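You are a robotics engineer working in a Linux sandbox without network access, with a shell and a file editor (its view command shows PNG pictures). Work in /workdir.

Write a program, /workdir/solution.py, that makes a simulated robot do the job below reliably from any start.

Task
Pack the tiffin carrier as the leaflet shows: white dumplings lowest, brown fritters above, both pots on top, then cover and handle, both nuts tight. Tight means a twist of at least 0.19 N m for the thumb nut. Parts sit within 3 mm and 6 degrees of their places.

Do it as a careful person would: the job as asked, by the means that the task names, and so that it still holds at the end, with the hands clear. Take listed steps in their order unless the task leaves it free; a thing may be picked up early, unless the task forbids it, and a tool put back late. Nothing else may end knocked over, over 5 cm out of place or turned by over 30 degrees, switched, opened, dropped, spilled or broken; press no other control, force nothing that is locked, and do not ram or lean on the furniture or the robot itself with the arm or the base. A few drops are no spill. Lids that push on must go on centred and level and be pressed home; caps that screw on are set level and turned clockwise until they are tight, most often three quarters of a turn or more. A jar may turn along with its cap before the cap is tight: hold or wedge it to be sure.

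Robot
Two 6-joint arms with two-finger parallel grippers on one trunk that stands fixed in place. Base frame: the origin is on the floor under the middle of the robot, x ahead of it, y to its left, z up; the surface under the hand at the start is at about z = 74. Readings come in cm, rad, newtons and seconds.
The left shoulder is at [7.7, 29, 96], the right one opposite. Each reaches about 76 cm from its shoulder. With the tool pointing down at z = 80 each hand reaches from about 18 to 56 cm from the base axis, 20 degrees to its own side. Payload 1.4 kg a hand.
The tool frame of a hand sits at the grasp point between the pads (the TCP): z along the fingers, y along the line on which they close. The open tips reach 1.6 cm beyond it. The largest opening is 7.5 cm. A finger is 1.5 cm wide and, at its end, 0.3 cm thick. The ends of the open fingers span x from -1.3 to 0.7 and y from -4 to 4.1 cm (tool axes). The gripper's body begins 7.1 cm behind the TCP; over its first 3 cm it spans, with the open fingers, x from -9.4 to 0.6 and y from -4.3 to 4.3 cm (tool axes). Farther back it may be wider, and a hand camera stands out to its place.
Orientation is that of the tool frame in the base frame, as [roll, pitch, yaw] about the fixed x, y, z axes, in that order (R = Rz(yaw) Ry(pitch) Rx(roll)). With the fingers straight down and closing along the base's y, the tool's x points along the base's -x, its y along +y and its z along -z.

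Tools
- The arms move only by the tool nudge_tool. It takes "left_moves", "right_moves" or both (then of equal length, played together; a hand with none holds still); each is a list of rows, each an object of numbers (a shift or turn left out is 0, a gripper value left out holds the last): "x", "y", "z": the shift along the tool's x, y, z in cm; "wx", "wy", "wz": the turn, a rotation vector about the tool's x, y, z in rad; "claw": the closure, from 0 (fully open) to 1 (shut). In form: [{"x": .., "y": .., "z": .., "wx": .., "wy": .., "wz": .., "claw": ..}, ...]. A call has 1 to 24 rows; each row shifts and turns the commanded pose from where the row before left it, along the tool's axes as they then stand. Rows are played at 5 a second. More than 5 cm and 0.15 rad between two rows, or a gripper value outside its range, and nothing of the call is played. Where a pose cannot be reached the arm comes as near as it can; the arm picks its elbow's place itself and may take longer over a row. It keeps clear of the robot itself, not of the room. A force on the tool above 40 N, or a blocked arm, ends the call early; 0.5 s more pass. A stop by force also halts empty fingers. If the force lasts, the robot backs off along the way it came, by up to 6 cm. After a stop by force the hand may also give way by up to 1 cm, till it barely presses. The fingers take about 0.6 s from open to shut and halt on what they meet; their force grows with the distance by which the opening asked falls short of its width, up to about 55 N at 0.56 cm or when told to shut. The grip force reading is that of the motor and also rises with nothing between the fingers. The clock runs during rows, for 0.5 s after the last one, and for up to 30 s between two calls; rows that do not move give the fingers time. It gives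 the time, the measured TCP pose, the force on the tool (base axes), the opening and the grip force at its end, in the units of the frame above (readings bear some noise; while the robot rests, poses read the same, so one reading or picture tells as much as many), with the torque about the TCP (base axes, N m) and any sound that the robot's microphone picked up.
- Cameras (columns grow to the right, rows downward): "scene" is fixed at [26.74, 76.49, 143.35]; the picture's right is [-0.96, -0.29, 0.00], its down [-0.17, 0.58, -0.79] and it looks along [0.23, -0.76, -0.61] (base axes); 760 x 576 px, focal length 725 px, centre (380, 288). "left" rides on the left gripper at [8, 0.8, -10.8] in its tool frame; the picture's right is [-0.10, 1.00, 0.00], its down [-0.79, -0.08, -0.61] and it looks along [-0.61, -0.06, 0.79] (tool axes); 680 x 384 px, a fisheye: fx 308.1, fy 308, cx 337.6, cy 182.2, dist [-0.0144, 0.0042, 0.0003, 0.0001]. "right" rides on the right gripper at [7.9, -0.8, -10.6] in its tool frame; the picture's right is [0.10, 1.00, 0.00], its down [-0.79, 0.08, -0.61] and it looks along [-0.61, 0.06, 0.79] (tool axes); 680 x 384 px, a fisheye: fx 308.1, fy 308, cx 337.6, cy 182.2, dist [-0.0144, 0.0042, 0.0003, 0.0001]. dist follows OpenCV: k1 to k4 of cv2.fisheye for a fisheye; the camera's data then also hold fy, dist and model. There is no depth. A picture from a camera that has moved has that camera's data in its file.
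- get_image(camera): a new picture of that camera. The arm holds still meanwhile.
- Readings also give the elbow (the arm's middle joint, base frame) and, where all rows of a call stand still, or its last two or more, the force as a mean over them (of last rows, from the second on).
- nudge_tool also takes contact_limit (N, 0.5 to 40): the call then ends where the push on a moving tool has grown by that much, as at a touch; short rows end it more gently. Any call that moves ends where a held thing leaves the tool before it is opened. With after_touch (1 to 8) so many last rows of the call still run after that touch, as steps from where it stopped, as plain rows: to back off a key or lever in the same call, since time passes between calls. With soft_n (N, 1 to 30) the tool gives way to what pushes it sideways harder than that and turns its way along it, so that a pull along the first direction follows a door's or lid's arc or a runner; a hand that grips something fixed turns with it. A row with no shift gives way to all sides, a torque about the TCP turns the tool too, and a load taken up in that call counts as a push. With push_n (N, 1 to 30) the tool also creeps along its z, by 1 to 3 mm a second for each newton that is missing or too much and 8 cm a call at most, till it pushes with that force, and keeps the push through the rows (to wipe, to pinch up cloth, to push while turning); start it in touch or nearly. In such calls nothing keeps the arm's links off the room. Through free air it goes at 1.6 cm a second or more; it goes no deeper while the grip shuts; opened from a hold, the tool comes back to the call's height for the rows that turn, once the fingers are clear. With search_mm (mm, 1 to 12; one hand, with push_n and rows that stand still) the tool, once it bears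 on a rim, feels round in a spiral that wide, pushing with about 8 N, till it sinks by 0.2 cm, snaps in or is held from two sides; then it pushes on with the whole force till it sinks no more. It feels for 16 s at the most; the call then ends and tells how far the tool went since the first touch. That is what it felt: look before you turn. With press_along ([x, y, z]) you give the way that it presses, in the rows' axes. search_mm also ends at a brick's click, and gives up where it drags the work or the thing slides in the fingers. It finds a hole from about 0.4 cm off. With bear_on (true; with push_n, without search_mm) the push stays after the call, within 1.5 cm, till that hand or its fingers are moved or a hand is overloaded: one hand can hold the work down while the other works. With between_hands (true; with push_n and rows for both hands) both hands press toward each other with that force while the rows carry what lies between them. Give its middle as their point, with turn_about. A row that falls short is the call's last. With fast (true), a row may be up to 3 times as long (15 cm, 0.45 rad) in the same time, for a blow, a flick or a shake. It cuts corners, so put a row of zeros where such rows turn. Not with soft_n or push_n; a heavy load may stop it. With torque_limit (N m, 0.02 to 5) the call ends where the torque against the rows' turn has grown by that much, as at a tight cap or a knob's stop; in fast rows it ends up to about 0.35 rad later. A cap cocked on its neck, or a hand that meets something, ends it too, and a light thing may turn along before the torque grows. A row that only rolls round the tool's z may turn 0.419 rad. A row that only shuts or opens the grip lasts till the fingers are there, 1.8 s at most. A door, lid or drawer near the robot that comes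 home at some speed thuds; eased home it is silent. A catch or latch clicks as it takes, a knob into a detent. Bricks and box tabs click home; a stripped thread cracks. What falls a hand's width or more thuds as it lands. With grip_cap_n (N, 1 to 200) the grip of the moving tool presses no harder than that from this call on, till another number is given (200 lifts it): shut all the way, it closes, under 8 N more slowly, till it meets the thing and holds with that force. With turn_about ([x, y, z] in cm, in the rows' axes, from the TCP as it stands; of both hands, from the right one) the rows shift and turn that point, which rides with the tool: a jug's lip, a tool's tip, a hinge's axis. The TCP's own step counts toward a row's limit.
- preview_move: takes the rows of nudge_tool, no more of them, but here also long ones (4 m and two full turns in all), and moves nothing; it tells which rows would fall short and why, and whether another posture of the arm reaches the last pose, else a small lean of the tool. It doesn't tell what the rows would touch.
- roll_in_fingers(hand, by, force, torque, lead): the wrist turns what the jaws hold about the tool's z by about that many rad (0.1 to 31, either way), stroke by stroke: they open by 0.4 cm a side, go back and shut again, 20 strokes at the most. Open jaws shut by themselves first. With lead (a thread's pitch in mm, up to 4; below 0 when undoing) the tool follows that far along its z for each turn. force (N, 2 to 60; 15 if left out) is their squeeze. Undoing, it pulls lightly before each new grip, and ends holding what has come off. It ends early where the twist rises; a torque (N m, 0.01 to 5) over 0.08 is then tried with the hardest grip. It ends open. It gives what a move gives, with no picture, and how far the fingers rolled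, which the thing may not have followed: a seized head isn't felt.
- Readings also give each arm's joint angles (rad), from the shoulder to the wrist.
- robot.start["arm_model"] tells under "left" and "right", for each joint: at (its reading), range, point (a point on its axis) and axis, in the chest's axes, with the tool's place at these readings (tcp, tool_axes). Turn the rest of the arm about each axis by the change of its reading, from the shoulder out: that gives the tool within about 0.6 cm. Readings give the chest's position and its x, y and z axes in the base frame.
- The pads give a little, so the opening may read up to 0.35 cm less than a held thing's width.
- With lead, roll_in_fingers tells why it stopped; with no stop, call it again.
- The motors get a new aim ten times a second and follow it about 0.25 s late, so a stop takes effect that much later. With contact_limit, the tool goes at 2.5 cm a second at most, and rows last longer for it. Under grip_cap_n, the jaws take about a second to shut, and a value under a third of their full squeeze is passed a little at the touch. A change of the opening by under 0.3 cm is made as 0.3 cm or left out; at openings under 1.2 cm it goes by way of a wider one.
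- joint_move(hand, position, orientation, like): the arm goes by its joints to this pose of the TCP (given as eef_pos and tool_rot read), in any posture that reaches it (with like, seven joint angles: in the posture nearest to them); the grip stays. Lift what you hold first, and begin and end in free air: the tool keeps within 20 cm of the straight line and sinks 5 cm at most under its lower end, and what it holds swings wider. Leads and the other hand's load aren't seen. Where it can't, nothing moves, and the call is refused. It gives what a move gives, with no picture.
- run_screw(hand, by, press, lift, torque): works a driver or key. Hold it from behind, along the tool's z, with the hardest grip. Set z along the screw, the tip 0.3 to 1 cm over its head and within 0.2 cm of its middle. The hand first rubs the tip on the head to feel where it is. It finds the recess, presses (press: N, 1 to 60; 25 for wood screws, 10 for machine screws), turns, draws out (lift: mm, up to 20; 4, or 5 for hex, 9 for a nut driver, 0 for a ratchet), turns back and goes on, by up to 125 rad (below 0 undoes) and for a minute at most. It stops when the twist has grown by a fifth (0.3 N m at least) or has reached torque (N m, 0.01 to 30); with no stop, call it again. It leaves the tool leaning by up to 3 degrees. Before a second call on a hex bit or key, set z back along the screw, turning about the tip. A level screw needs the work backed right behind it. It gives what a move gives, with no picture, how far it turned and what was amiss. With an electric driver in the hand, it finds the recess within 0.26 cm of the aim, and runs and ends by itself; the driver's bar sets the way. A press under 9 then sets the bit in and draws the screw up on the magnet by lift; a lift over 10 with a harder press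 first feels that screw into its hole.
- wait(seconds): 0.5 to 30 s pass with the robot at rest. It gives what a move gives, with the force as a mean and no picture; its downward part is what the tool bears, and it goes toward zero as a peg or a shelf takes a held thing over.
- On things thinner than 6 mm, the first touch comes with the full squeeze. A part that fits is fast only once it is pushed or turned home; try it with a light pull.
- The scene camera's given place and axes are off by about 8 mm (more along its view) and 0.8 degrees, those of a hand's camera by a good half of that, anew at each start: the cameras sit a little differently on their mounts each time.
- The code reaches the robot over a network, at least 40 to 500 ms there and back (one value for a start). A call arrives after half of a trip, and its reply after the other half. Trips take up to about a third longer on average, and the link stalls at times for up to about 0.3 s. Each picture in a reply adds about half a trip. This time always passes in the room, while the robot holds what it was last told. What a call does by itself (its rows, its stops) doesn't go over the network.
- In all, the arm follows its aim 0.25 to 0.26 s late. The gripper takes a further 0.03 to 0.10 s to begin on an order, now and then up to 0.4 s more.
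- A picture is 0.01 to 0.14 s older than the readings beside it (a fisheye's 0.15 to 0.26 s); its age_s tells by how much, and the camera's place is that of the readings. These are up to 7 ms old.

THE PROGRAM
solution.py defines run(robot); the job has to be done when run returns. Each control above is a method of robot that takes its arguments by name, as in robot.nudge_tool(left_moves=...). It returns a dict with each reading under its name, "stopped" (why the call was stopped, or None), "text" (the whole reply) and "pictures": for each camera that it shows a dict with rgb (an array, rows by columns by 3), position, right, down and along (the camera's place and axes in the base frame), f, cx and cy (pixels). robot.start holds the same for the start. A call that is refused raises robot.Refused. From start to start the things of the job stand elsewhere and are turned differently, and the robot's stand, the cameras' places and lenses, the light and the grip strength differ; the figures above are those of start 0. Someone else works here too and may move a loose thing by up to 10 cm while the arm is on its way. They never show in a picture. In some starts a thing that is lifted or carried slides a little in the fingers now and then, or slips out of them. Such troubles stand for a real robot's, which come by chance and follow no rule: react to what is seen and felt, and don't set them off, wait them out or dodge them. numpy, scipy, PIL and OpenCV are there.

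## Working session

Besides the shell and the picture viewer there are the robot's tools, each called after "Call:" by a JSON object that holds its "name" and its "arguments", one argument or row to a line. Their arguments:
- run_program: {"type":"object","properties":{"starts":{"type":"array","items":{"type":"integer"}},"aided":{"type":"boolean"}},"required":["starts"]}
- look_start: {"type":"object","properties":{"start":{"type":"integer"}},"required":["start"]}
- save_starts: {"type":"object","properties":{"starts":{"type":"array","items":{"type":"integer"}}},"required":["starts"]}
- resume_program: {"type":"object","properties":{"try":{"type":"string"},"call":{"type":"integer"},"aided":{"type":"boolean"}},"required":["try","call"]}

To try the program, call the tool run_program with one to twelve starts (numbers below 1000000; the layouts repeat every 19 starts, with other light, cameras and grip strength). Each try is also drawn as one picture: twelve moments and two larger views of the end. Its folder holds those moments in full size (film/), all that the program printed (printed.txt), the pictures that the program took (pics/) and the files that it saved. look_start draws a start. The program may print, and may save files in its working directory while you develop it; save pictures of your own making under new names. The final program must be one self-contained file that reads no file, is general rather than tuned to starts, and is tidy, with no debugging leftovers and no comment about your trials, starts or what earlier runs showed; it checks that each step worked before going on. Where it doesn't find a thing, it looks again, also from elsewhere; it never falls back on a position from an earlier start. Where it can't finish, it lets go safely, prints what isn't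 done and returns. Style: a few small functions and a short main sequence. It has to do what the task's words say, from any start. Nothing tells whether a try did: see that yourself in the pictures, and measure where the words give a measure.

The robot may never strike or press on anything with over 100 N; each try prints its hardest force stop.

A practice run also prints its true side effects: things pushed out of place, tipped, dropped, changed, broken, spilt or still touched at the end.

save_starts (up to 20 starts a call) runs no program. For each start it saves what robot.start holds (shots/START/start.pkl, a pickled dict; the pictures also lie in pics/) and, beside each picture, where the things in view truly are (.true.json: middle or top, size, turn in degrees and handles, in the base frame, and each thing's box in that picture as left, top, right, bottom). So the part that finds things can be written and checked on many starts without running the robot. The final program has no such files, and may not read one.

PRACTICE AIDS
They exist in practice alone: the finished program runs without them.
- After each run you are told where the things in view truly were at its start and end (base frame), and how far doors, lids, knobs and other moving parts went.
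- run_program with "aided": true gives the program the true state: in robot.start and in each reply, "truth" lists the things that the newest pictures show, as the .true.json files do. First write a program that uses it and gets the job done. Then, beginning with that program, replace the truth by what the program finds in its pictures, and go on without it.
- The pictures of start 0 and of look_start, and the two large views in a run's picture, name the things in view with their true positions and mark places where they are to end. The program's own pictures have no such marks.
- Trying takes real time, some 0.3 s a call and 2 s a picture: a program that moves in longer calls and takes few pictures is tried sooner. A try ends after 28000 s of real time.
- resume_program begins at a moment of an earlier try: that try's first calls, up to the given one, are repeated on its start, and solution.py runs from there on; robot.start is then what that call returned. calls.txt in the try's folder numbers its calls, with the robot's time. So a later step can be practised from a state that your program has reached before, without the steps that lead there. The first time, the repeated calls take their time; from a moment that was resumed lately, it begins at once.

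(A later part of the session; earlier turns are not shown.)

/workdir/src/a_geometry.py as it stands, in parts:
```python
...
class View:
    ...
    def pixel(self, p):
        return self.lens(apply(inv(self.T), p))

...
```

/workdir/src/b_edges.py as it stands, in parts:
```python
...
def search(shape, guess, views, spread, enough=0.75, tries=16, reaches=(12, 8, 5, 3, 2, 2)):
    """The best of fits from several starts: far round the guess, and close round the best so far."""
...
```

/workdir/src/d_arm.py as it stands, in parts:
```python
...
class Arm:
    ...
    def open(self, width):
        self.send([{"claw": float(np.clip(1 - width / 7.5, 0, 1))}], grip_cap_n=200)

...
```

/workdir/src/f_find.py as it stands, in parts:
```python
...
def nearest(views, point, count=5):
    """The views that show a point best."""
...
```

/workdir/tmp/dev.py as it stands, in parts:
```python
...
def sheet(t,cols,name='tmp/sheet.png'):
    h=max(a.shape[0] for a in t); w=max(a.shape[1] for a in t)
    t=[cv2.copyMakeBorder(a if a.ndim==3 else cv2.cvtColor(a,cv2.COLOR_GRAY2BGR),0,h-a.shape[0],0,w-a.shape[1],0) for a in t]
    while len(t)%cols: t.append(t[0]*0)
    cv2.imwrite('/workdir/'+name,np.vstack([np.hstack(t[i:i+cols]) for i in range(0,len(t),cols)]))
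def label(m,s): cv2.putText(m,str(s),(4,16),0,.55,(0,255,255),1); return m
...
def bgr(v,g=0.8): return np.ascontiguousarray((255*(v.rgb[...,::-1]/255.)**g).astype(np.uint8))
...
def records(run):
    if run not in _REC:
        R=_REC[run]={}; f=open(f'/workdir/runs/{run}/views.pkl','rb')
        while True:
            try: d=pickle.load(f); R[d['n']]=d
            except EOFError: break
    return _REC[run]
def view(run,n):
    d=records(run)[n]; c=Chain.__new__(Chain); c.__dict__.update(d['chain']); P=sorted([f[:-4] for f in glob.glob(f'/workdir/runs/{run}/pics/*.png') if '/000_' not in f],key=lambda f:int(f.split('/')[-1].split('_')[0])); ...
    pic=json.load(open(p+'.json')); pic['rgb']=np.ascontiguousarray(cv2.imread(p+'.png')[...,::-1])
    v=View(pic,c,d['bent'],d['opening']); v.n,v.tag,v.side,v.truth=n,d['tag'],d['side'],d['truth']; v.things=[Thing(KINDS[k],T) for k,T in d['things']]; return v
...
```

```bash
cd /workdir && cat src/i_nuts.py src/d_arm.py
```

```text
# ---------------------------------------------------------------- the nuts

TWIST = 0.3     # N m asked of the wrist for a tight nut, with a margin for the joints' friction
JAWS = 3.7      # the opening between two strokes
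PITCH = 0.1
RUN = 0.6       # how far a nut runs down its rod


def sweep(scene, arm, hand, nut, limit=1.0):
    """The widest range of headings through which hand(heading) can be turned round a nut."""
    points = scene.obstacles(nut)
    high = points[points[:, 2] > scene.carrier.T[2, 3] + LUG + 0.15]
    radial, runs = arm.heading(hand(0)[:3, 3]), [[]]
    for heading in radial + np.arange(-64, 65, 4):
        T = hand(heading)
        if strain(arm, T) < limit and min(hand_room(arm, T, points) - 0.5, hand_room(arm, T, high, JAWS)) > 0.8:
            runs[-1].append(heading)
        else:
            runs.append([])
    run = max(runs, key=len) or [radial]
    return run[0], run[-1]


def stays(arm):
    """Whether the gripped nut stays down under a light pull."""
    grip = arm.T
    arm.line(grip, lag=arm.push(-3), pace=0.5)
    rise = arm.T[2, 3] - grip[2, 3]
    print('   pull',round(rise,2),arm.T[:3,3]-grip[:3,3],np.degrees(arm.lag).round(1))  #D
    if rise < 0.5:
        arm.line(grip, pace=0.8)
    return rise < 0.5


def start_nut(scene, nut, x):
    """Slides a held nut onto the tip of the rod at x, and gives it a first twist."""
    arm, carrier, tip = nut.holder, scene.carrier, np.array([x, 0, TIPS - 0.1])

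    def hand(height, heading, aside=0):
        grip = inv(nut.local)
        return pose(apply(carrier.T, tip + height * UP) + aside, yawed(heading - bearing(grip[:3, 2]))) @ grip

    def offset():
        print('   nut at',(nut.T[:3, 3] - apply(carrier.T, tip)).round(2),'lag',np.degrees(arm.lag).round(1))  #D
        return nut.T[:3, 3] - apply(carrier.T, tip)

    def sight():
        """Measures nut and rod in one picture; returns the line of sight, along which this is least exact."""
        view = check_hold(arm, nut)
        if not sight_stack(scene, view, 0.25, 0.6) | sight_rods(scene, view, [(0.08, 0.1)]):
            raise Trouble("the carrier is not where it was expected")
        return unit(nut.T[:3, 3] - view.T[:3, 3])

    def dab(aside, radius=0):
        """Presses the nut down lightly; returns the height over the rod's tip at which it stays."""
        arm.line(hand(0.6, high, aside))
        arm.settle(hand(0.4, high, aside), 0.06, 6, 0.1)
        lag = arm.lag + arm.push(0.5)
        arm.line(hand(-0.6, high, aside), lag=lag, pace=0.2)
        if radius and offset()[2] > -0.3:
            wiggle(arm, hand(-0.5, high, aside), nut.T[:3, 3], radius, lag)
        return offset()[2]

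    low, high = sweep(scene, arm, lambda heading: hand(-0.6, heading), nut)
    if high - low < 12:
        raise Trouble("the nut has turned in the fingers")
    travel(scene, arm, hand(2.5, high))
    for attempt in range(3):
        arm.line(hand(1.4, high))
        arm.settle(hand(1, high), 0.2, 2, 0.3)
        ray = sight()
        height = dab(0.45 * unit(np.cross(UP, ray)))     # a touch beside the hole tells the rest
        print('   ray',ray,low,high)  #D
        carrier.put(moved(carrier.T, height * (ray * ray[2] + 0.1 * UP) / (ray[2] ** 2 + 0.1)))
        if any(dab(0.15 * k * toward(bearing(ray)), 0.2) < -0.3 for k in sorted(range(-3, 4), key=abs)):
            twist_once(arm, nut.T[:3, 3], high - low, 2)
            if stays(arm):
                nut.gap, nut.start = RUN, None
                return let_go(nut, carrier)
            arm.line(*[hand(1.4, heading) for heading in np.linspace(low, high, 9)])
    raise Trouble("the nut does not go onto its rod")


def place_nut(scene, x):
    """Puts a nut on the rod at x, unless one is seen there."""
    def place_costs(arm, part):
        """Only grips count in which the camera sees the rod, and the hand can be turned round it."""
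        cost = hand_costs(scene, arm, part, tip, NUT.grips, JAWS, (0, 2))
        for k, grip in enumerate(NUT.grips[0]):
            lean = np.degrees(np.arctan2(-grip[2, 0], -grip[2, 2]))
            low, high = sweep(scene, arm, lambda a: pose(tip[:3, 3], yawed(a)) @ grip, part) if 30 < lean < 70 else (0, 0)
            cost[:, k] += 30 / (high - low - 24) if high - low > 24 else np.inf
        return cost

    check_nuts(scene)
    if not nut_at(scene, x):
        tip = scene.carrier.T @ pose([x, 0, TIPS - 0.7])
        start_nut(scene, bring(scene, nearest_loose(scene, NUT), place_costs), x)
        check_nuts(scene)


def nut_at(scene, x):
    return next((nut for nut in scene.on(scene.carrier, NUT) if nut.local[0, 3] * x > 0), None)


def twist_once(arm, axis, degrees, push=0.5):
    """Turns the gripped nut clockwise. Returns the degrees turned, and whether it took the full twist."""
    grip, tight = arm.T, False
    axis[:2] -= grip[:2, 1] * (grip[:3, 1] @ (axis + UP - grip[:3, 3]))
    try:
        arm.line(*[round_about(axis, -a) @ grip for a in np.linspace(0, degrees, 9)[1:]], lag=arm.push(push), torque_limit=TWIST)
    except Trouble as stop:
        if "torque" not in str(stop):
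            raise
        tight = True
    planes = np.array([grip[:3, 1], arm.T[:3, 1]])
    turned = wrap(bearing(grip[:3, 2]) - bearing(arm.T[:3, 2]))
    r=arm.reply; print('   stroke',arm.robot.n,axis,round(turned,1),tight,'F',r[arm.side+'_wrist_force'],'M',r[arm.side+'_ft_torque'],'g',r[arm.side+'_finger_force'],arm.width,np.degrees(arm.lag).round(1))  #D
    if turned > 30:     # the axis lies in the fingers' middle plane, both before and after
        axis[:2] += 0.7 * np.linalg.solve(planes[:, :2], (planes * ([grip[:3, 3], arm.T[:3, 3]] - axis - UP)).sum(1))
    return turned, tight


def turn_nut(scene, nut, most):
    """Turns a nut stroke by stroke till it is tight, by some degrees at most. Returns those turned, and whether it is."""
    carrier = scene.carrier
    axis = np.r_[nut.T[:2, 3], carrier.T[2, 3] + LUG]

    def hand(heading, lean):
        return pose(axis, yawed(heading)) @ pose([0.2, 0, 0]) @ round_grip(0.7, lean)

    options = [(arm, lean, *sweep(scene, arm, lambda heading: hand(heading, lean), nut, 0.7))
               for arm in scene.arms for lean in range(40, 73, 8)]
    arm, lean, low, high = max(options, key=lambda option: option[3] - option[2])
    print('   strokes',arm.side,lean,low,high)  #D
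    if high - low < 20:
        raise Trouble("the nut is out of reach")
    travel(scene, arm, moved(hand(high, lean), 3 * UP))
    arm.open(JAWS)
    view = arm.look()
    T, share = max((search(nut_outline, nut.T, [view], leeway(shift, (3, 3, 0.1))) for shift in (0.3, 0.7)),
                   key=lambda found: found[1] - 0.1 * norm(found[0][:3, 3] - nut.T[:3, 3]))
    print('   nut seen',T[:3,3]-axis,round(tilt(T),1),round(share,2))  #D
    if share > 0.45:
        axis += np.clip(T[:3, 3] - nut.T[:3, 3], (-1.5, -1.5, -0.4), (1.5, 1.5, 0.1))
    lower(arm, hand(high, lean))
    total, stops = 0, 0
    while total < most and stops < 2:
        if total:
            arm.line(*[hand(heading, lean) for heading in np.linspace(bearing(arm.T[:3, 2]), high, 9)[1:]])
            arm.settle(hand(high, lean), 0.25, 2, 0.1)
        arm.shut(NUT.force)
        if not gripped(arm, NUT):
            raise Trouble("the fingers missed the nut")
        turned, tight = twist_once(arm, axis, high - low)
        arm.open(JAWS)
        total, stops = total + max(turned, 1), (stops + 1 if turned < 25 else 1) * tight
        nut.gap -= turned * PITCH / 360
    arm.line(moved(arm.T, 3.5 * UP))
    carrier.put(moved(carrier.T, np.r_[axis[:2] - nut.T[:2, 3], 0] / 2))
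    return total, stops > 0


def check_nuts(scene):
    """Finds how far the nuts have come down their rods, and forgets those that are not there."""
    view, carrier = face_carrier(scene, LUG), scene.carrier
    if not (sight_stack(scene, view, 0.4, 2) or sight_stack(scene, view, 1.5, 6)):
        raise Trouble("the carrier is not where it was expected")
    for nut in scene.on(carrier, NUT):
        place = carrier.T @ pose([np.sign(nut.local[0, 3]) * ROD, 0, LUG + 0.3])
        T, share = search(nut_outline, place, [view], leeway((0.08, 0.08, 0.35), (3, 3, 0.1)))
        print('   nut on',nut.local[0,3],twist(inv(place)@T)*[1,1,1,57,57,57]+[0,0,.3,0,0,0],round(share,2))  #D
        if share < 0.4:
            scene.things.remove(nut)
            raise Trouble("a nut is not on its rod")
        nut.start = nut.start or T[2, 3] - carrier.T[2, 3]
        seen = RUN + T[2, 3] - carrier.T[2, 3] - nut.start
        nut.put(moved(place, (seen - 0.3) * UP), carrier)
        nut.gap = max(nut.gap, seen - 0.25)


def fasten(scene):
    """Runs the nuts down in turn, each a little past the other, so the handle stays level, till neither turns any more."""
    firm = 0
    for x in (ROD, -ROD) * 8:
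        place_nut(scene, next((end for end in (x, -x) if not nut_at(scene, end)), x))
        nut, other = nut_at(scene, x), nut_at(scene, -x)
        if not (nut and other):
            continue
        if firm >= 3 and max(nut.local[2, 3], other.local[2, 3]) < LUG + 0.25:
            return
        way = 0.15 if firm else max(nut.gap - min(other.gap - 0.08, 0.2), 0.01)
        total, tight = turn_nut(scene, nut, 360 * way / PITCH)
        slipped = not tight and nut.gap < -0.2      # the fingers' grip bears more than a tight nut's twist
        firm = firm + 1 if slipped or tight and total < 50 else int(tight)
        print('  visit',x,round(total),tight,firm,round(nut.gap,2))  #D
    raise Trouble("the nuts do not get tight")


# ---------------------------------------------------------------- moving an arm

HEEL = np.array([-7, 0, -16, 1])    # the back of the wrist in the tool frame


class Trouble(Exception):
    """A step did not work; it may be tried again."""


def between(A, B, share):
    return A @ step(twist(inv(A) @ B) * share)


class Arm:
    """An arm that is moved by the true pose of its grasp point."""

    def __init__(self, robot, side):
        self.robot, self.side, self.chain = robot, side, Chain(robot.start, side)
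        self.swing = self.chain.at[0]
        self.take(robot.start)
        self.aimed, self.balks = self.q, []     # its command, and where its wrist was when a move failed

    def take(self, reply):
        angles = np.array(reply[self.side + "_joint angles"])[Chain.JOINTS]
        q = self.chain.ik(read_pose(reply, self.side), angles)
        self.q = angles if q is None else q
        self.swing = np.clip(self.swing, self.q[0] - Chain.PLAY, self.q[0] + Chain.PLAY)
        self.width, self.squeeze = reply[self.side + "_gripper_width"], reply[self.side + "_finger_force"]
        self.reply = reply  #D

    @property
    def bent(self):
        return np.r_[self.swing, (self.q + self.chain.sag(self.q))[1:]]

    @property
    def T(self):
        return self.chain.hand(self.bent)

    @property
    def lag(self):
        """How far the motors trail their command, by friction or by what the hand touches."""
        return self.aimed + self.chain.droop(self.q) - self.q

    def heading(self, p):
        return bearing(p - self.chain.base)

    def at(self, p, lean, turn=0, roll=0):
        return pose(p, aim(self.heading(p) + turn, lean, roll))

    def motors(self, T, near=None):
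        """The motor angles for a pose, which is drawn in if it lies just beyond the arm's reach."""
        for back in (0, 0.4, 0.8, 1.4, 2, 3, 4.5):
            q = self.chain.motors(moved(T, -back * toward(self.heading(T[:3, 3]))), near)
            if q is not None:
                return q
        raise Trouble(f"the {self.side} arm does not reach {T[:3, 3].round(1)}")

    def send(self, rows, **options):
        reply = self.robot.nudge_tool(**{self.side + "_moves": rows}, **options)
        self.take(reply)
        if reply["stopped"]:
            self.aimed = self.q
            raise Trouble(reply["stopped"])
        if "out of reach" in reply["text"]:
            self.balk("fell short")

    def balk(self, reason):
        """Gives up a move, and notes the place as one to be shunned."""
        self.aimed = self.q - self.chain.droop(self.q)
        self.balks.append(self.T @ HEEL)
        self.anchor()
        raise Trouble(f"the {self.side} arm {reason}")

    def play(self, angles, pace, **options):
        """Commands motor angles one after the other, with straight rows between them."""
        command, rows = self.chain.fk(self.aimed), []
        for A, B in zip([self.aimed] + angles, angles):
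            A, B = self.chain.fk(A), self.chain.fk(B)
            way = twist(inv(A) @ B)
            n = int(max(norm(way[:3]) / pace, norm(way[3:]) / 0.14)) + 1
            for k in range(1, n + 1):
                row = twist(inv(command) @ between(A, B, k / n))
                row = np.r_[row[:3].round(2), row[3:].round(4)]
                command = command @ step(row)
                rows.append(dict(zip(("x", "y", "z", "wx", "wy", "wz"), row.tolist())))
        self.aimed = angles[-1]
        for k in range(0, len(rows), 24):
            self.send(rows[k:k + 24], **options)

    def go(self, T, pace=4.5):
        """Swings to a pose by the joints, eased in and out."""
        q = self.motors(T)
        fine = np.linspace(self.aimed, q - self.chain.droop(q), 13)
        poses = [self.chain.fk(q) for q in fine]
        steps = np.array([twist(inv(A) @ B) for A, B in zip(poses, poses[1:])])
        way = np.r_[0, np.cumsum(np.maximum(norm(steps[:, :3]) / pace, norm(steps[:, 3:]) / 0.135) + 1e-6)]
        shares = np.linspace(0, 1, int(1.35 * way[-1]) + 4)[1:]
        shares = way[-1] * (0.4 * shares + 0.3 * (1 - np.cos(np.pi * shares)))
        self.play(list(np.array([np.interp(shares, way, q) for q in fine.T]).T), 4.8)

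    def anchor(self):
        """Gives the command once more as a whole pose, since rows only add to it and their errors pile up."""
        T = self.chain.fk(self.aimed)
        with suppress(self.robot.Refused):
            self.take(self.robot.joint_move(hand=self.side, position=T[:3, 3].tolist(),
                                            orientation=Rotation.from_matrix(T[:3, :3]).as_euler("xyz").tolist(),
                                            like=np.insert(self.aimed, 2, 0).tolist()))

    def line(self, *stops, lag=0, pace=1.5, **options):
        """Moves through poses in straight lines, with the command ahead by a lag."""
        offset = self.q - self.bent + self.chain.sag(self.bent)
        angles = [self.motors(T, self.q) + offset for T in stops]
        self.play([q - self.chain.droop(q) + lag for q in angles], pace, **options)

    def settle(self, T, within=0.08, tries=5, play=0.15):
        """Works off what friction leaves between the hand and T; the height may be off by some play."""
        for _ in range(tries):
            goal = moved(T, UP * np.clip(self.T[2, 3] - T[2, 3], -play, play))
            miss = twist(inv(self.T) @ goal)
            if max(norm(miss[:3]), 8 * norm(miss[3:])) < within:
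                break
            self.line(goal, lag=np.clip(self.lag, -0.025, 0.025))

    def bear(self, mass, centre=np.zeros(3)):
        """Takes up a load, or gives it off, where the hand is."""
        change, self.chain.mass, self.chain.centre = abs(mass - self.chain.mass), mass, centre
        if change > 0.03:
            self.play([self.q - self.chain.droop(self.q)], 0.8)

    def push(self, force):
        """The lag with which the hand presses straight down on its load."""
        return self.chain.droop(self.q, force / 9.81)

    def open(self, width):
        self.send([{"claw": float(np.clip(1 - width / 7.5, 0, 1))}], grip_cap_n=200)

    def shut(self, force):
        self.send([{"claw": 1.0}], grip_cap_n=force)

    def cradle(self, width):
        """Takes a soft thing with the lightest grip. The fingers close in steps of 0.3 cm, so they start from where
        one step ends at the width at which it is held, and are not asked to go much farther."""
        self.open(width + 0.99)
        self.send([{"claw": 1 - (width - 0.38) / 7.5}], grip_cap_n=1)

    def rest(self):
        for _ in range(4):
            before = self.q
            self.take(self.robot.wait(seconds=0.5))
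            if abs(self.q - before).max() < 0.002:
                break

    def look(self):
        self.rest()
        picture = self.robot.get_image(camera=self.side)["pictures"][self.side]
        return View(picture, self.chain, self.bent, self.width)
```

```bash
cd /workdir && cat tmp/dev.py tmp/ed.py tmp/x33.py tmp/t90.py; tail -20 runs/063_start1/out.txt | cut -c1-250
```

```text
import sys,pickle,json,glob,os,time
for _f in sorted(glob.glob('/workdir/src/[a-y]_*.py')): exec(compile(open(_f).read(),_f,'exec'))
from scipy.optimize import least_squares
np.set_printoptions(precision=2,suppress=True,linewidth=160)
def truth(s):
    T={}
    for c in ['scene','left','right']:
        for t in json.load(open(f'/workdir/shots/{s%19}/pics/000_{c}.true.json'))['things']:
            T[(t['name'],tuple(t['centre']))]=t
    return list(T.values())
def start(s): return pickle.load(open(f'/workdir/shots/{s}/start.pkl','rb'))
def circ(r,n=48,z=0):
    a=np.linspace(0,2*np.pi,n,endpoint=False); return np.c_[r*np.cos(a),r*np.sin(a),np.full(n,z)]
def dots(m,uv,col=(0,255,255),s=1,o=(0,0),r=0):
    for u in np.atleast_2d(uv):
        if np.isfinite(u).all() and abs(u).max()<5000: cv2.circle(m,(int(round((u[0]-o[0]+.5)*s-.5)),int(round((u[1]-o[1]+.5)*s-.5))),r,col,-1)
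def sheet(t,cols,name='tmp/sheet.png'):
    h=max(a.shape[0] for a in t); w=max(a.shape[1] for a in t)
    t=[cv2.copyMakeBorder(a if a.ndim==3 else cv2.cvtColor(a,cv2.COLOR_GRAY2BGR),0,h-a.shape[0],0,w-a.shape[1],0) for a in t]
    while len(t)%cols: t.append(t[0]*0)
    cv2.imwrite('/workdir/'+name,np.vstack([np.hstack(t[i:i+cols]) for i in range(0,len(t),cols)]))
def label(m,s): cv2.putText(m,str(s),(4,16),0,.55,(0,255,255),1); return m
def oldviews(run,s,chains=None):
    log=pickle.load(open(run+'/log.pkl','rb')); st=start(s)
    chains=chains or {k:Chain(st,k) for k in('left','right')}; V=[]; last={}
    for l in log:
        if l['cam']=='scene': continue
        c=chains[l['side']]; q=c.ik(l['T'],l['q']); q=l['q'] if q is None else q
        b=q+c.sag(q); b[0]-=np.clip(q[0]-last.get(l['side'],c.at[0]),-c.PLAY,c.PLAY); last[l['side']]=q[0]
        v=View(l['pic'],c,b,l['width']); v.log=l; V.append(v)
    return chains,V
def retone(v):
    lab = cv2.cvtColor(cv2.GaussianBlur(v.rgb.astype(np.float32) / 255, (0, 0), 0.6), cv2.COLOR_RGB2Lab)
    v.tones = np.dstack([lab[..., 0], 1.5 * cv2.GaussianBlur(lab[..., 1:], (0, 0), 0.6)])
    if not hasattr(v.chain,'level'): v.chain.level=np.eye(4)
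    v.chain.mass,v.chain.centre=0,np.zeros(3)
    v.mask=v.clear(); return v
def ortho(v,T,w,h,res,grid=1.0,g=0.8):
    a,b=np.meshgrid(np.arange(-w/2,w/2,res),np.arange(h/2,-h/2,-res))
    px=v.pixel(apply(T,np.stack([a,b,0*a],-1))).astype(np.float32)
    m=cv2.remap((255*(v.rgb[...,::-1]/255.)**g).astype(np.uint8),px,None,cv2.INTER_CUBIC)
    if grid:
      for x in np.arange(-int(w/2),w/2,grid):
        for y in np.arange(-int(h/2),h/2,grid): cv2.circle(m,(int(round((x+w/2)/res)),int(round((h/2-y)/res))),1 if (x%5 or y%5) else 2,(0,0,255),-1)
    return m
def views(run):
    out=[]; chains={}
    for d in pickle.load(open(run+'/views.pkl','rb')):
        v=View.__new__(View); v.__dict__.update(d)
        if v.side not in chains: c=chains[v.side]=Chain.__new__(Chain); c.__dict__.update(d['chain'])
        v.chain=chains[v.side]; out.append(retone(v))
    return out
def bgr(v,g=0.8): return np.ascontiguousarray((255*(v.rgb[...,::-1]/255.)**g).astype(np.uint8))
SURV=[0,2,3,5,6,8,11,12,13,14,16,18]
def survey_views(s,run='042'):
    st,raw=pickle.load(open(f'/workdir/runs/{run}_start{s}/survey.pkl','rb'))
    ch={k:Chain(st,k) for k in('left','right')}; V=[]
    for r in raw: v=View(r['pic'],ch[r['side']],r['bent'],r['opening']); v.side=r['side']; v.truth=r['truth']; V.append(v)
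    return ch,V
def calibrated(s):
    ch,V=survey_views(s); E,S,P=pickle.load(open(f'/workdir/tmp/cal/{s}.pkl','rb'))
    for k in ch: ch[k].errors=E[k]; ch[k].level=E.get('level',np.eye(4))
    for v,x in zip(V,S): v.slack=x; v.update()
    return ch,V,P
def all_truth(s,V):
    T={(t['name'],tuple(t['centre'])):t for t in truth(s)}
    for v in V:
        for t in v.truth:
            if not any(k[0]==t['name'] and norm(np.array(k[1])-t['centre'])<.5 for k in T): T[(t['name'],tuple(t['centre']))]=t
    return list(T.values())
KINDS={k.name:k for k in (CARRIER,FOUR,TWO,COVER,HANDLE,DUMPLING,FRITTER,POT,NUT)}
_REC={}
def records(run):
    if run not in _REC:
        R=_REC[run]={}; f=open(f'/workdir/runs/{run}/views.pkl','rb')
        while True:
            try: d=pickle.load(f); R[d['n']]=d
            except EOFError: break
    return _REC[run]
def view(run,n):
    d=records(run)[n]; c=Chain.__new__(Chain); c.__dict__.update(d['chain']); P=sorted([f[:-4] for f in glob.glob(f'/workdir/runs/{run}/pics/*.png') if '/000_' not in f],key=lambda f:int(f.split('/')[-1].split('_')[0])); N=sorted(records(run)); p=P[N.index(n)-len(N)]; assert p.endswith(d['side'])
    pic=json.load(open(p+'.json')); pic['rgb']=np.ascontiguousarray(cv2.imread(p+'.png')[...,::-1])
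    v=View(pic,c,d['bent'],d['opening']); v.n,v.tag,v.side,v.truth=n,d['tag'],d['side'],d['truth']; v.things=[Thing(KINDS[k],T) for k,T in d['things']]; return v
def overlay(v,things=None,s=1,near=16):
    m=cv2.resize(bgr(v),None,fx=s,fy=s,interpolation=cv2.INTER_CUBIC)
    for t in (v.things if things is None else things):
        if things is not None or norm(t.T[:2,3]-v.hand[:2,3])<near:
            o=t.kind.outline(apply(inv(t.T),v.T[:3,3])); dots(m,v.pixel(apply(t.T,o[:,:3])),s=s,r=int(s>1))
    return label(np.ascontiguousarray(m[::-1,::-1]),f'{v.n} {v.tag} {v.side}')
def ck(run,k): return pickle.load(open(f'/workdir/runs/{run}/ck{k}.pkl','rb'))
def rebuild(run,n=None,k=1):
    """a scene as it was at a snap (things loose unless set by the caller)"""
    D=ck(run,k); sc=Scene.__new__(Scene); arms=[]
    for d in D['arms']:
        A=Arm.__new__(Arm); A.__dict__.update(d); A.chain=Chain.__new__(Chain); A.chain.__dict__.update(d['chain']); A.balks=[]; arms.append(A)
    sc.arms=sc.left,sc.right=tuple(arms); sc.doubts=[]; sc.floor,sc.leaflet,sc.aside=D['floor'],D['leaflet'],0
    sc.things=[Thing(KINDS[m],T) for m,T,h in D['things']]
    for t,(m,T,h) in zip(sc.things,D['things']): t.holder=None if h is None else getattr(sc,h) if isinstance(h,str) else sc.things[h]
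    if n:
        R=records(run); sc.things=[Thing(KINDS[m],T) for m,T in R[n]['things']]
        for A in arms:
            r=[R[i] for i in sorted(R) if i<=n and R[i]['side']==A.side][-1]; A.chain.__dict__.update(r['chain']); b=r['bent']; A.swing=b[0]; A.q=b-A.chain.sag(b); A.q=b-A.chain.sag(A.q); A.width=r['opening']
    sc.carrier=[t for t in sc.things if t.kind is CARRIER][0]; return sc
import sys
def sub(f,a,b):
    p='/workdir/src/'+f+('' if f.endswith('.py') else '.py'); s=open(p).read()
    assert s.count(a)==1,(f,s.count(a),a[:60]); open(p,'w').write(s.replace(a,b))
def func(f,name,new,indent=''):
    """replace a whole function"""
    p='/workdir/src/'+f+('' if f.endswith('.py') else '.py'); L=open(p).read().split('\n')
    i=[k for k,l in enumerate(L) if l.startswith(indent+'def '+name+'(')]; assert len(i)==1,(f,name,i); i=i[0]; j=i+1
    while j<len(L) and (not L[j].strip() or L[j].startswith(indent+' ')): j+=1
    while not L[j-1].strip(): j-=1
    if not new.strip():
        while j<len(L) and not L[j].strip(): j+=1
        L[i:j]=[]
    else: L[i:j]=new.strip('\n').split('\n')
    open(p,'w').write('\n'.join(L))
LAST=1
def PROBE(scene):
    rng=np.random.default_rng(int(scene.carrier.T[0,3]*1000)); R=scene.left.robot; done=[]
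    _send=Arm.send
    for kind,z in ((HANDLE,18.5),(POT,16),(POT,16),(NUT,19),(NUT,19),(COVER,18.5)):
        try:
            part=[t for t in scene.on(None,kind) if t not in done][0]; done.append(part)
            if kind is NUT: examine(scene,part)
            place=scene.carrier.T@pose([0,0,z])
            cs={a:hand_costs(scene,a,part,part.T,kind.grips,gape(part))+np.minimum(alike(kind,reach_costs(scene,a,place@kind.grips,gape(part))),5) for a in scene.arms}
            arm=min(cs,key=lambda a:cs[a].min())
            if np.isinf(cs[arm].min()): print('no grip',kind.name); continue
            if not pick(scene,arm,part,kind.grips[best(cs[arm])]): continue
            p0=part.T[:3,3]; share=rng.uniform(.25,.7)
            d=(place[:3,3]-p0)*[1,1,0]; d=d*max(norm(d)-14,3)/norm(d)
            goal=moved(arm.T,d+UP*(place[2,3]-p0[2])*.8)
            def send(A,rows,**o):
                k=int(len(rows)*share); rows[k]['claw']=max(1-(kind.width+1.2)/7.5,0); return _send(A,rows,grip_cap_n=200,**o)
            Arm.send=send
            try: arm.go(goal,3)
            finally: Arm.send=_send
            part.put(part.T); arm.bear(0); scene.things.remove(part)
            R.wait(seconds=2); r=R.get_image(camera='scene'); key={HANDLE:'carrying',POT:'chutney',NUT:'thumb',COVER:'carrier cover'}[kind]
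            print('DROP',kind.name,round(share,2),p0,goal[:3,3],[(t['centre'],t['tilt']) for t in r['truth'] if t['name'].startswith(key)])
            arm.line(moved(arm.T,3*UP))
        except Exception as e:
            print('fail',kind.name,repr(e))
            for a in scene.arms:
                if scene.held(a): scene.things.remove(scene.held(a)); a.bear(0); a.open(7)
    free_hands(scene); views=tour(scene,OVERVIEW); take_stock(scene,views)
    T={}
    for l in open('views.pkl','rb'),:
        V=[]
        while True:
            try: V.append(pickle.load(l))
            except EOFError: break
    for d in V[-len(views):]:
        for t in d['truth']: T[t['name'],tuple(t['centre'])]=t
    for t in R.get_image(camera='scene')['truth']: T[t['name'],tuple(t['centre'])]=t
    for t in T.values():
        if t['name'][:5] in('carry','chutn','thumb') or 'cover' in t['name']:
            k={'carry':HANDLE,'chutn':POT,'thumb':NUT,'carri':COVER}[t['name'][:5]]
            f=[(x.middle.round(1).tolist(),round(tilt(x.T))) for x in scene.things+scene.doubts if x.kind is k and norm(x.middle-t['centre'])<4]
            print('END',k.name,t['centre'],t['tilt'],f)
exec(open('/workdir/tmp/dev.py').read())
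run='052_start38'
def examine(*a): pass
def pick(scene,arm,part,grip):
    H=part.T@grip; print('pick',arm.side,H[:3,3],H[:3,2],(H@HEEL)[:3]); part.holder=None; part.grip=grip; part.arm=arm; return True
def set_down(scene,part,places): print('set',places[0][:3,3],tilt(places[0])); part.put(places[0])
for hd in (-80,-30,20,90,150,200):
    sc=rebuild(run,None,6); tier=sc.stack()[-1]; wells=WELLS[TWO]
    a,b=sc.on(None,POT); a.put(tier.T@pose(wells[0]),tier)
    b.put(pose([56.96,2.55,77.1],yawed(hd)@rot([0,np.pi/2,0])))
    if hd==-80: b.put(pose([56.96,2.55,76.3],yawed(hd)@rot([0,np.pi/2*89/90,0])))
    t0=time.time(); print('-----',hd)
    try: bring(sc,b,lambda arm,part: well_costs(sc,arm,part,wells[1]))
    except Trouble as e: print('T',e)
    print(time.time()-t0)
   seen dumpling [ 30.25 -50.75] 0.82 [ 31.01 -50.19  75.25] 0 0.28
   seen dumpling [47.25 36.25] 0.47 [47.49 36.21 74.76] 0 0.48
   seen dumpling [51.75 29.5 ] 0.47 [51.86 30.1  75.09] 0 0.31
   seen fritter [ 41.25 -23.25] 0.85 [ 41.04 -23.31  74.71] 0 0.99
   seen fritter [40.   -4.75] 0.83 [39.97 -4.96 74.75] 0 0.9
   seen fritter [ 41.75 -16.75] 0.82 [ 41.42 -16.94  74.71] 0 0.99
   seen fritter [ 42.   -10.25] 0.79 [ 41.81 -10.57  74.73] 0 0.98
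   seen fritter [ 31.  -58.5] 0.41 [ 30.39 -58.45  74.95] 0 0.18
   seen fritter [ 30.   -56.25] 0.31 [ 30.88 -56.2   75.53] 0 0.22
   seen fritter [45.  49.5] 0.24 [44.28 50.47 75.22] 0 0.34
   seen pot [69.75  9.5 ] 0.98 [69.91  9.36 74.93] 1 0.86
   seen pot [62.   0.5] 0.84 [62.97  0.31 73.87] 1 0.79
   seen nut [53.75 11.25] 0.85 [53.13 11.5  74.97] 2 0.93
   seen nut [59.25  3.75] 0.75 [58.75  4.18 75.02] 2 0.95
END pot [70.3, 9.6, 77.0] 0 [([69.9, 9.4, 76.7], 1)]
END pot [63.5, 0.4, 75.8] 0 [([63.0, 0.3, 75.7], 1)]
END cover [56.5, -39.1, 78.0] 13 [([56.1, -38.9, 76.8], 13)]
END handle [51.2, -30.3, 75.7] 115 []
==== step 2 done, call 328 t 504.7 cpu 75 wall 526
The carrier is packed.
```

```bash
cd /workdir && cat > tmp/t100.py <<'E'
exec(open('/workdir/tmp/dev.py').read())
import re
tiles=[]
for s in (1,4,8,9,10,15,16,17,2,3,6,7):
    run=f'063_start{s}'; L=open(f'runs/{run}/out.txt').read()
    m=re.search(r'END handle (\[.*?\]) (\d+)',L)
    if not m: print(s,'none'); continue
    c=np.array(eval(m.group(1))); R=records(run); N=sorted(R); last=[]
    for n in N[::-1]:
        if R[n]['tag']!='tour': break
        last.append(n)
    V=[view(run,n) for n in last[::-1]]
    t=[t for v in V for t in v.truth if t['name'].startswith('carrying')]
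    print(s,c,m.group(2),len(V),t[0] if t else None)
    v=nearest(V,c)[0]; u=v.pixel(c).astype(int); im=cv2.copyMakeBorder(bgr(v),150,150,150,150,0)[u[1]+30:u[1]+270,u[0]+10:u[0]+290]
    tiles.append(label(np.ascontiguousarray(cv2.resize(im,None,fx=1.4,fy=1.4)[::-1,::-1]),s))
sheet(tiles,4)
E
python3 tmp/t100.py
```

```text
Traceback (most recent call last):
  File "/workdir/tmp/t100.py", line 12, in <module>
    V=[view(run,n) for n in last[::-1]]
       ~~~~^^^^^^^
  File "<string>", line 81, in view
AssertionError
```

View /workdir/tmp/sheet.png

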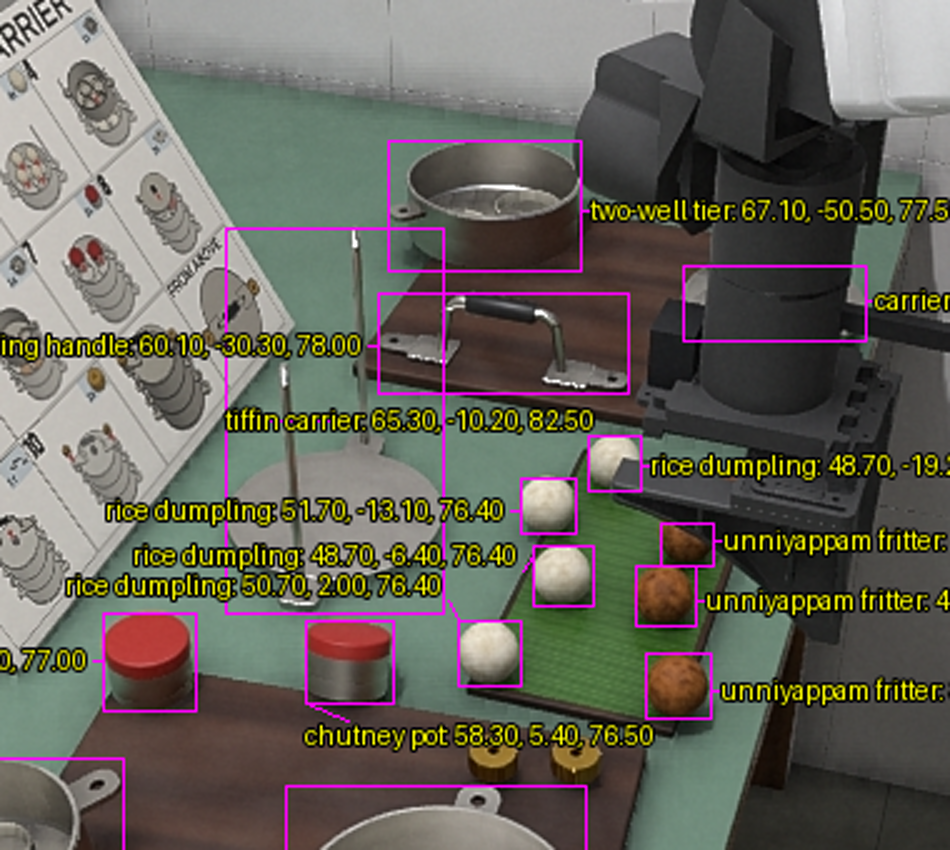

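```bash
cd /workdir && sed -i "s|if '/000_' not in f\]|if '/000_' not in f and 'scene' not in f]|" tmp/dev.py && python3 tmp/t100.py
```

```text
1 [ 51.2 -30.3  75.7] 115 12 {'name': 'carrying handle', 'centre': [51.2, -30.3, 75.7], 'size': [19.0, 3.2, 5.6], 'yaw': -3.0, 'tilt': 115, 'foot_top_z': [73.0, 78.3]}
4 [ 49.4 -36.1  75.8] 85 11 {'name': 'carrying handle', 'centre': [49.4, -36.1, 75.8], 'size': [19.0, 3.2, 5.6], 'yaw': 9.0, 'tilt': 85, 'foot_top_z': [74.0, 77.7]}
8 [ 54.9 -38.   76.4] 100 12 {'name': 'carrying handle', 'centre': [54.9, -38.0, 76.4], 'size': [19.0, 3.2, 5.6], 'yaw': -176.0, 'tilt': 100, 'foot_top_z': [74.3, 78.4]}
9 [ 56.2 -25.   75.5] 91 12 {'name': 'carrying handle', 'centre': [56.2, -25.0, 75.5], 'size': [19.0, 3.2, 5.6], 'yaw': 0.0, 'tilt': 91, 'foot_top_z': [73.9, 77.2]}
10 [ 60.  -33.6  76.4] 100 12 {'name': 'carrying handle', 'centre': [60.0, -33.6, 76.4], 'size': [19.0, 3.2, 5.6], 'yaw': 4.0, 'tilt': 100, 'foot_top_z': [74.3, 78.4]}
15 [ 51.  -29.9  76.4] 100 12 {'name': 'carrying handle', 'centre': [51.0, -29.9, 76.4], 'size': [19.0, 3.2, 5.6], 'yaw': 3.0, 'tilt': 100, 'foot_top_z': [74.3, 78.4]}
16 [ 55.8 -32.7  76.4] 100 12 {'name': 'carrying handle', 'centre': [55.8, -32.7, 76.4], 'size': [19.0, 3.2, 5.6], 'yaw': 5.0, 'tilt': 100, 'foot_top_z': [74.3, 78.4]}
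17 [ 53.8 -25.5  76.4] 100 12 {'name': 'carrying handle', 'centre': [53.8, -25.5, 76.4], 'size': [19.0, 3.2, 5.6], 'yaw': -1.0, 'tilt': 100, 'foot_top_z': [74.3, 78.4]}
2 [ 49.  -13.4  75.7] 110 12 {'name': 'carrying handle', 'centre': [49.0, -13.4, 75.7], 'size': [19.0, 3.2, 5.6], 'yaw': -24.0, 'tilt': 110, 'foot_top_z': [72.5, 78.8]}
3 [ 45.4 -34.5  78. ] 0 12 {'name': 'carrying handle', 'centre': [45.4, -34.5, 78.0], 'size': [19.0, 3.2, 5.6], 'yaw': -1.0, 'tilt': 0, 'foot_top_z': [75.2, 80.8]}
6 [ 55.6 -30.7  78. ] 0 12 {'name': 'carrying handle', 'centre': [55.6, -30.7, 78.0], 'size': [19.0, 3.2, 5.6], 'yaw': 155.0, 'tilt': 0, 'foot_top_z': [75.2, 80.8]}
7 [ 46.8 -34.5  78. ] 0 12 {'name': 'carrying handle', 'centre': [46.8, -34.5, 78.0], 'size': [19.0, 3.2, 5.6], 'yaw': 6.0, 'tilt': 0, 'foot_top_z': [75.2, 80.8]}
```

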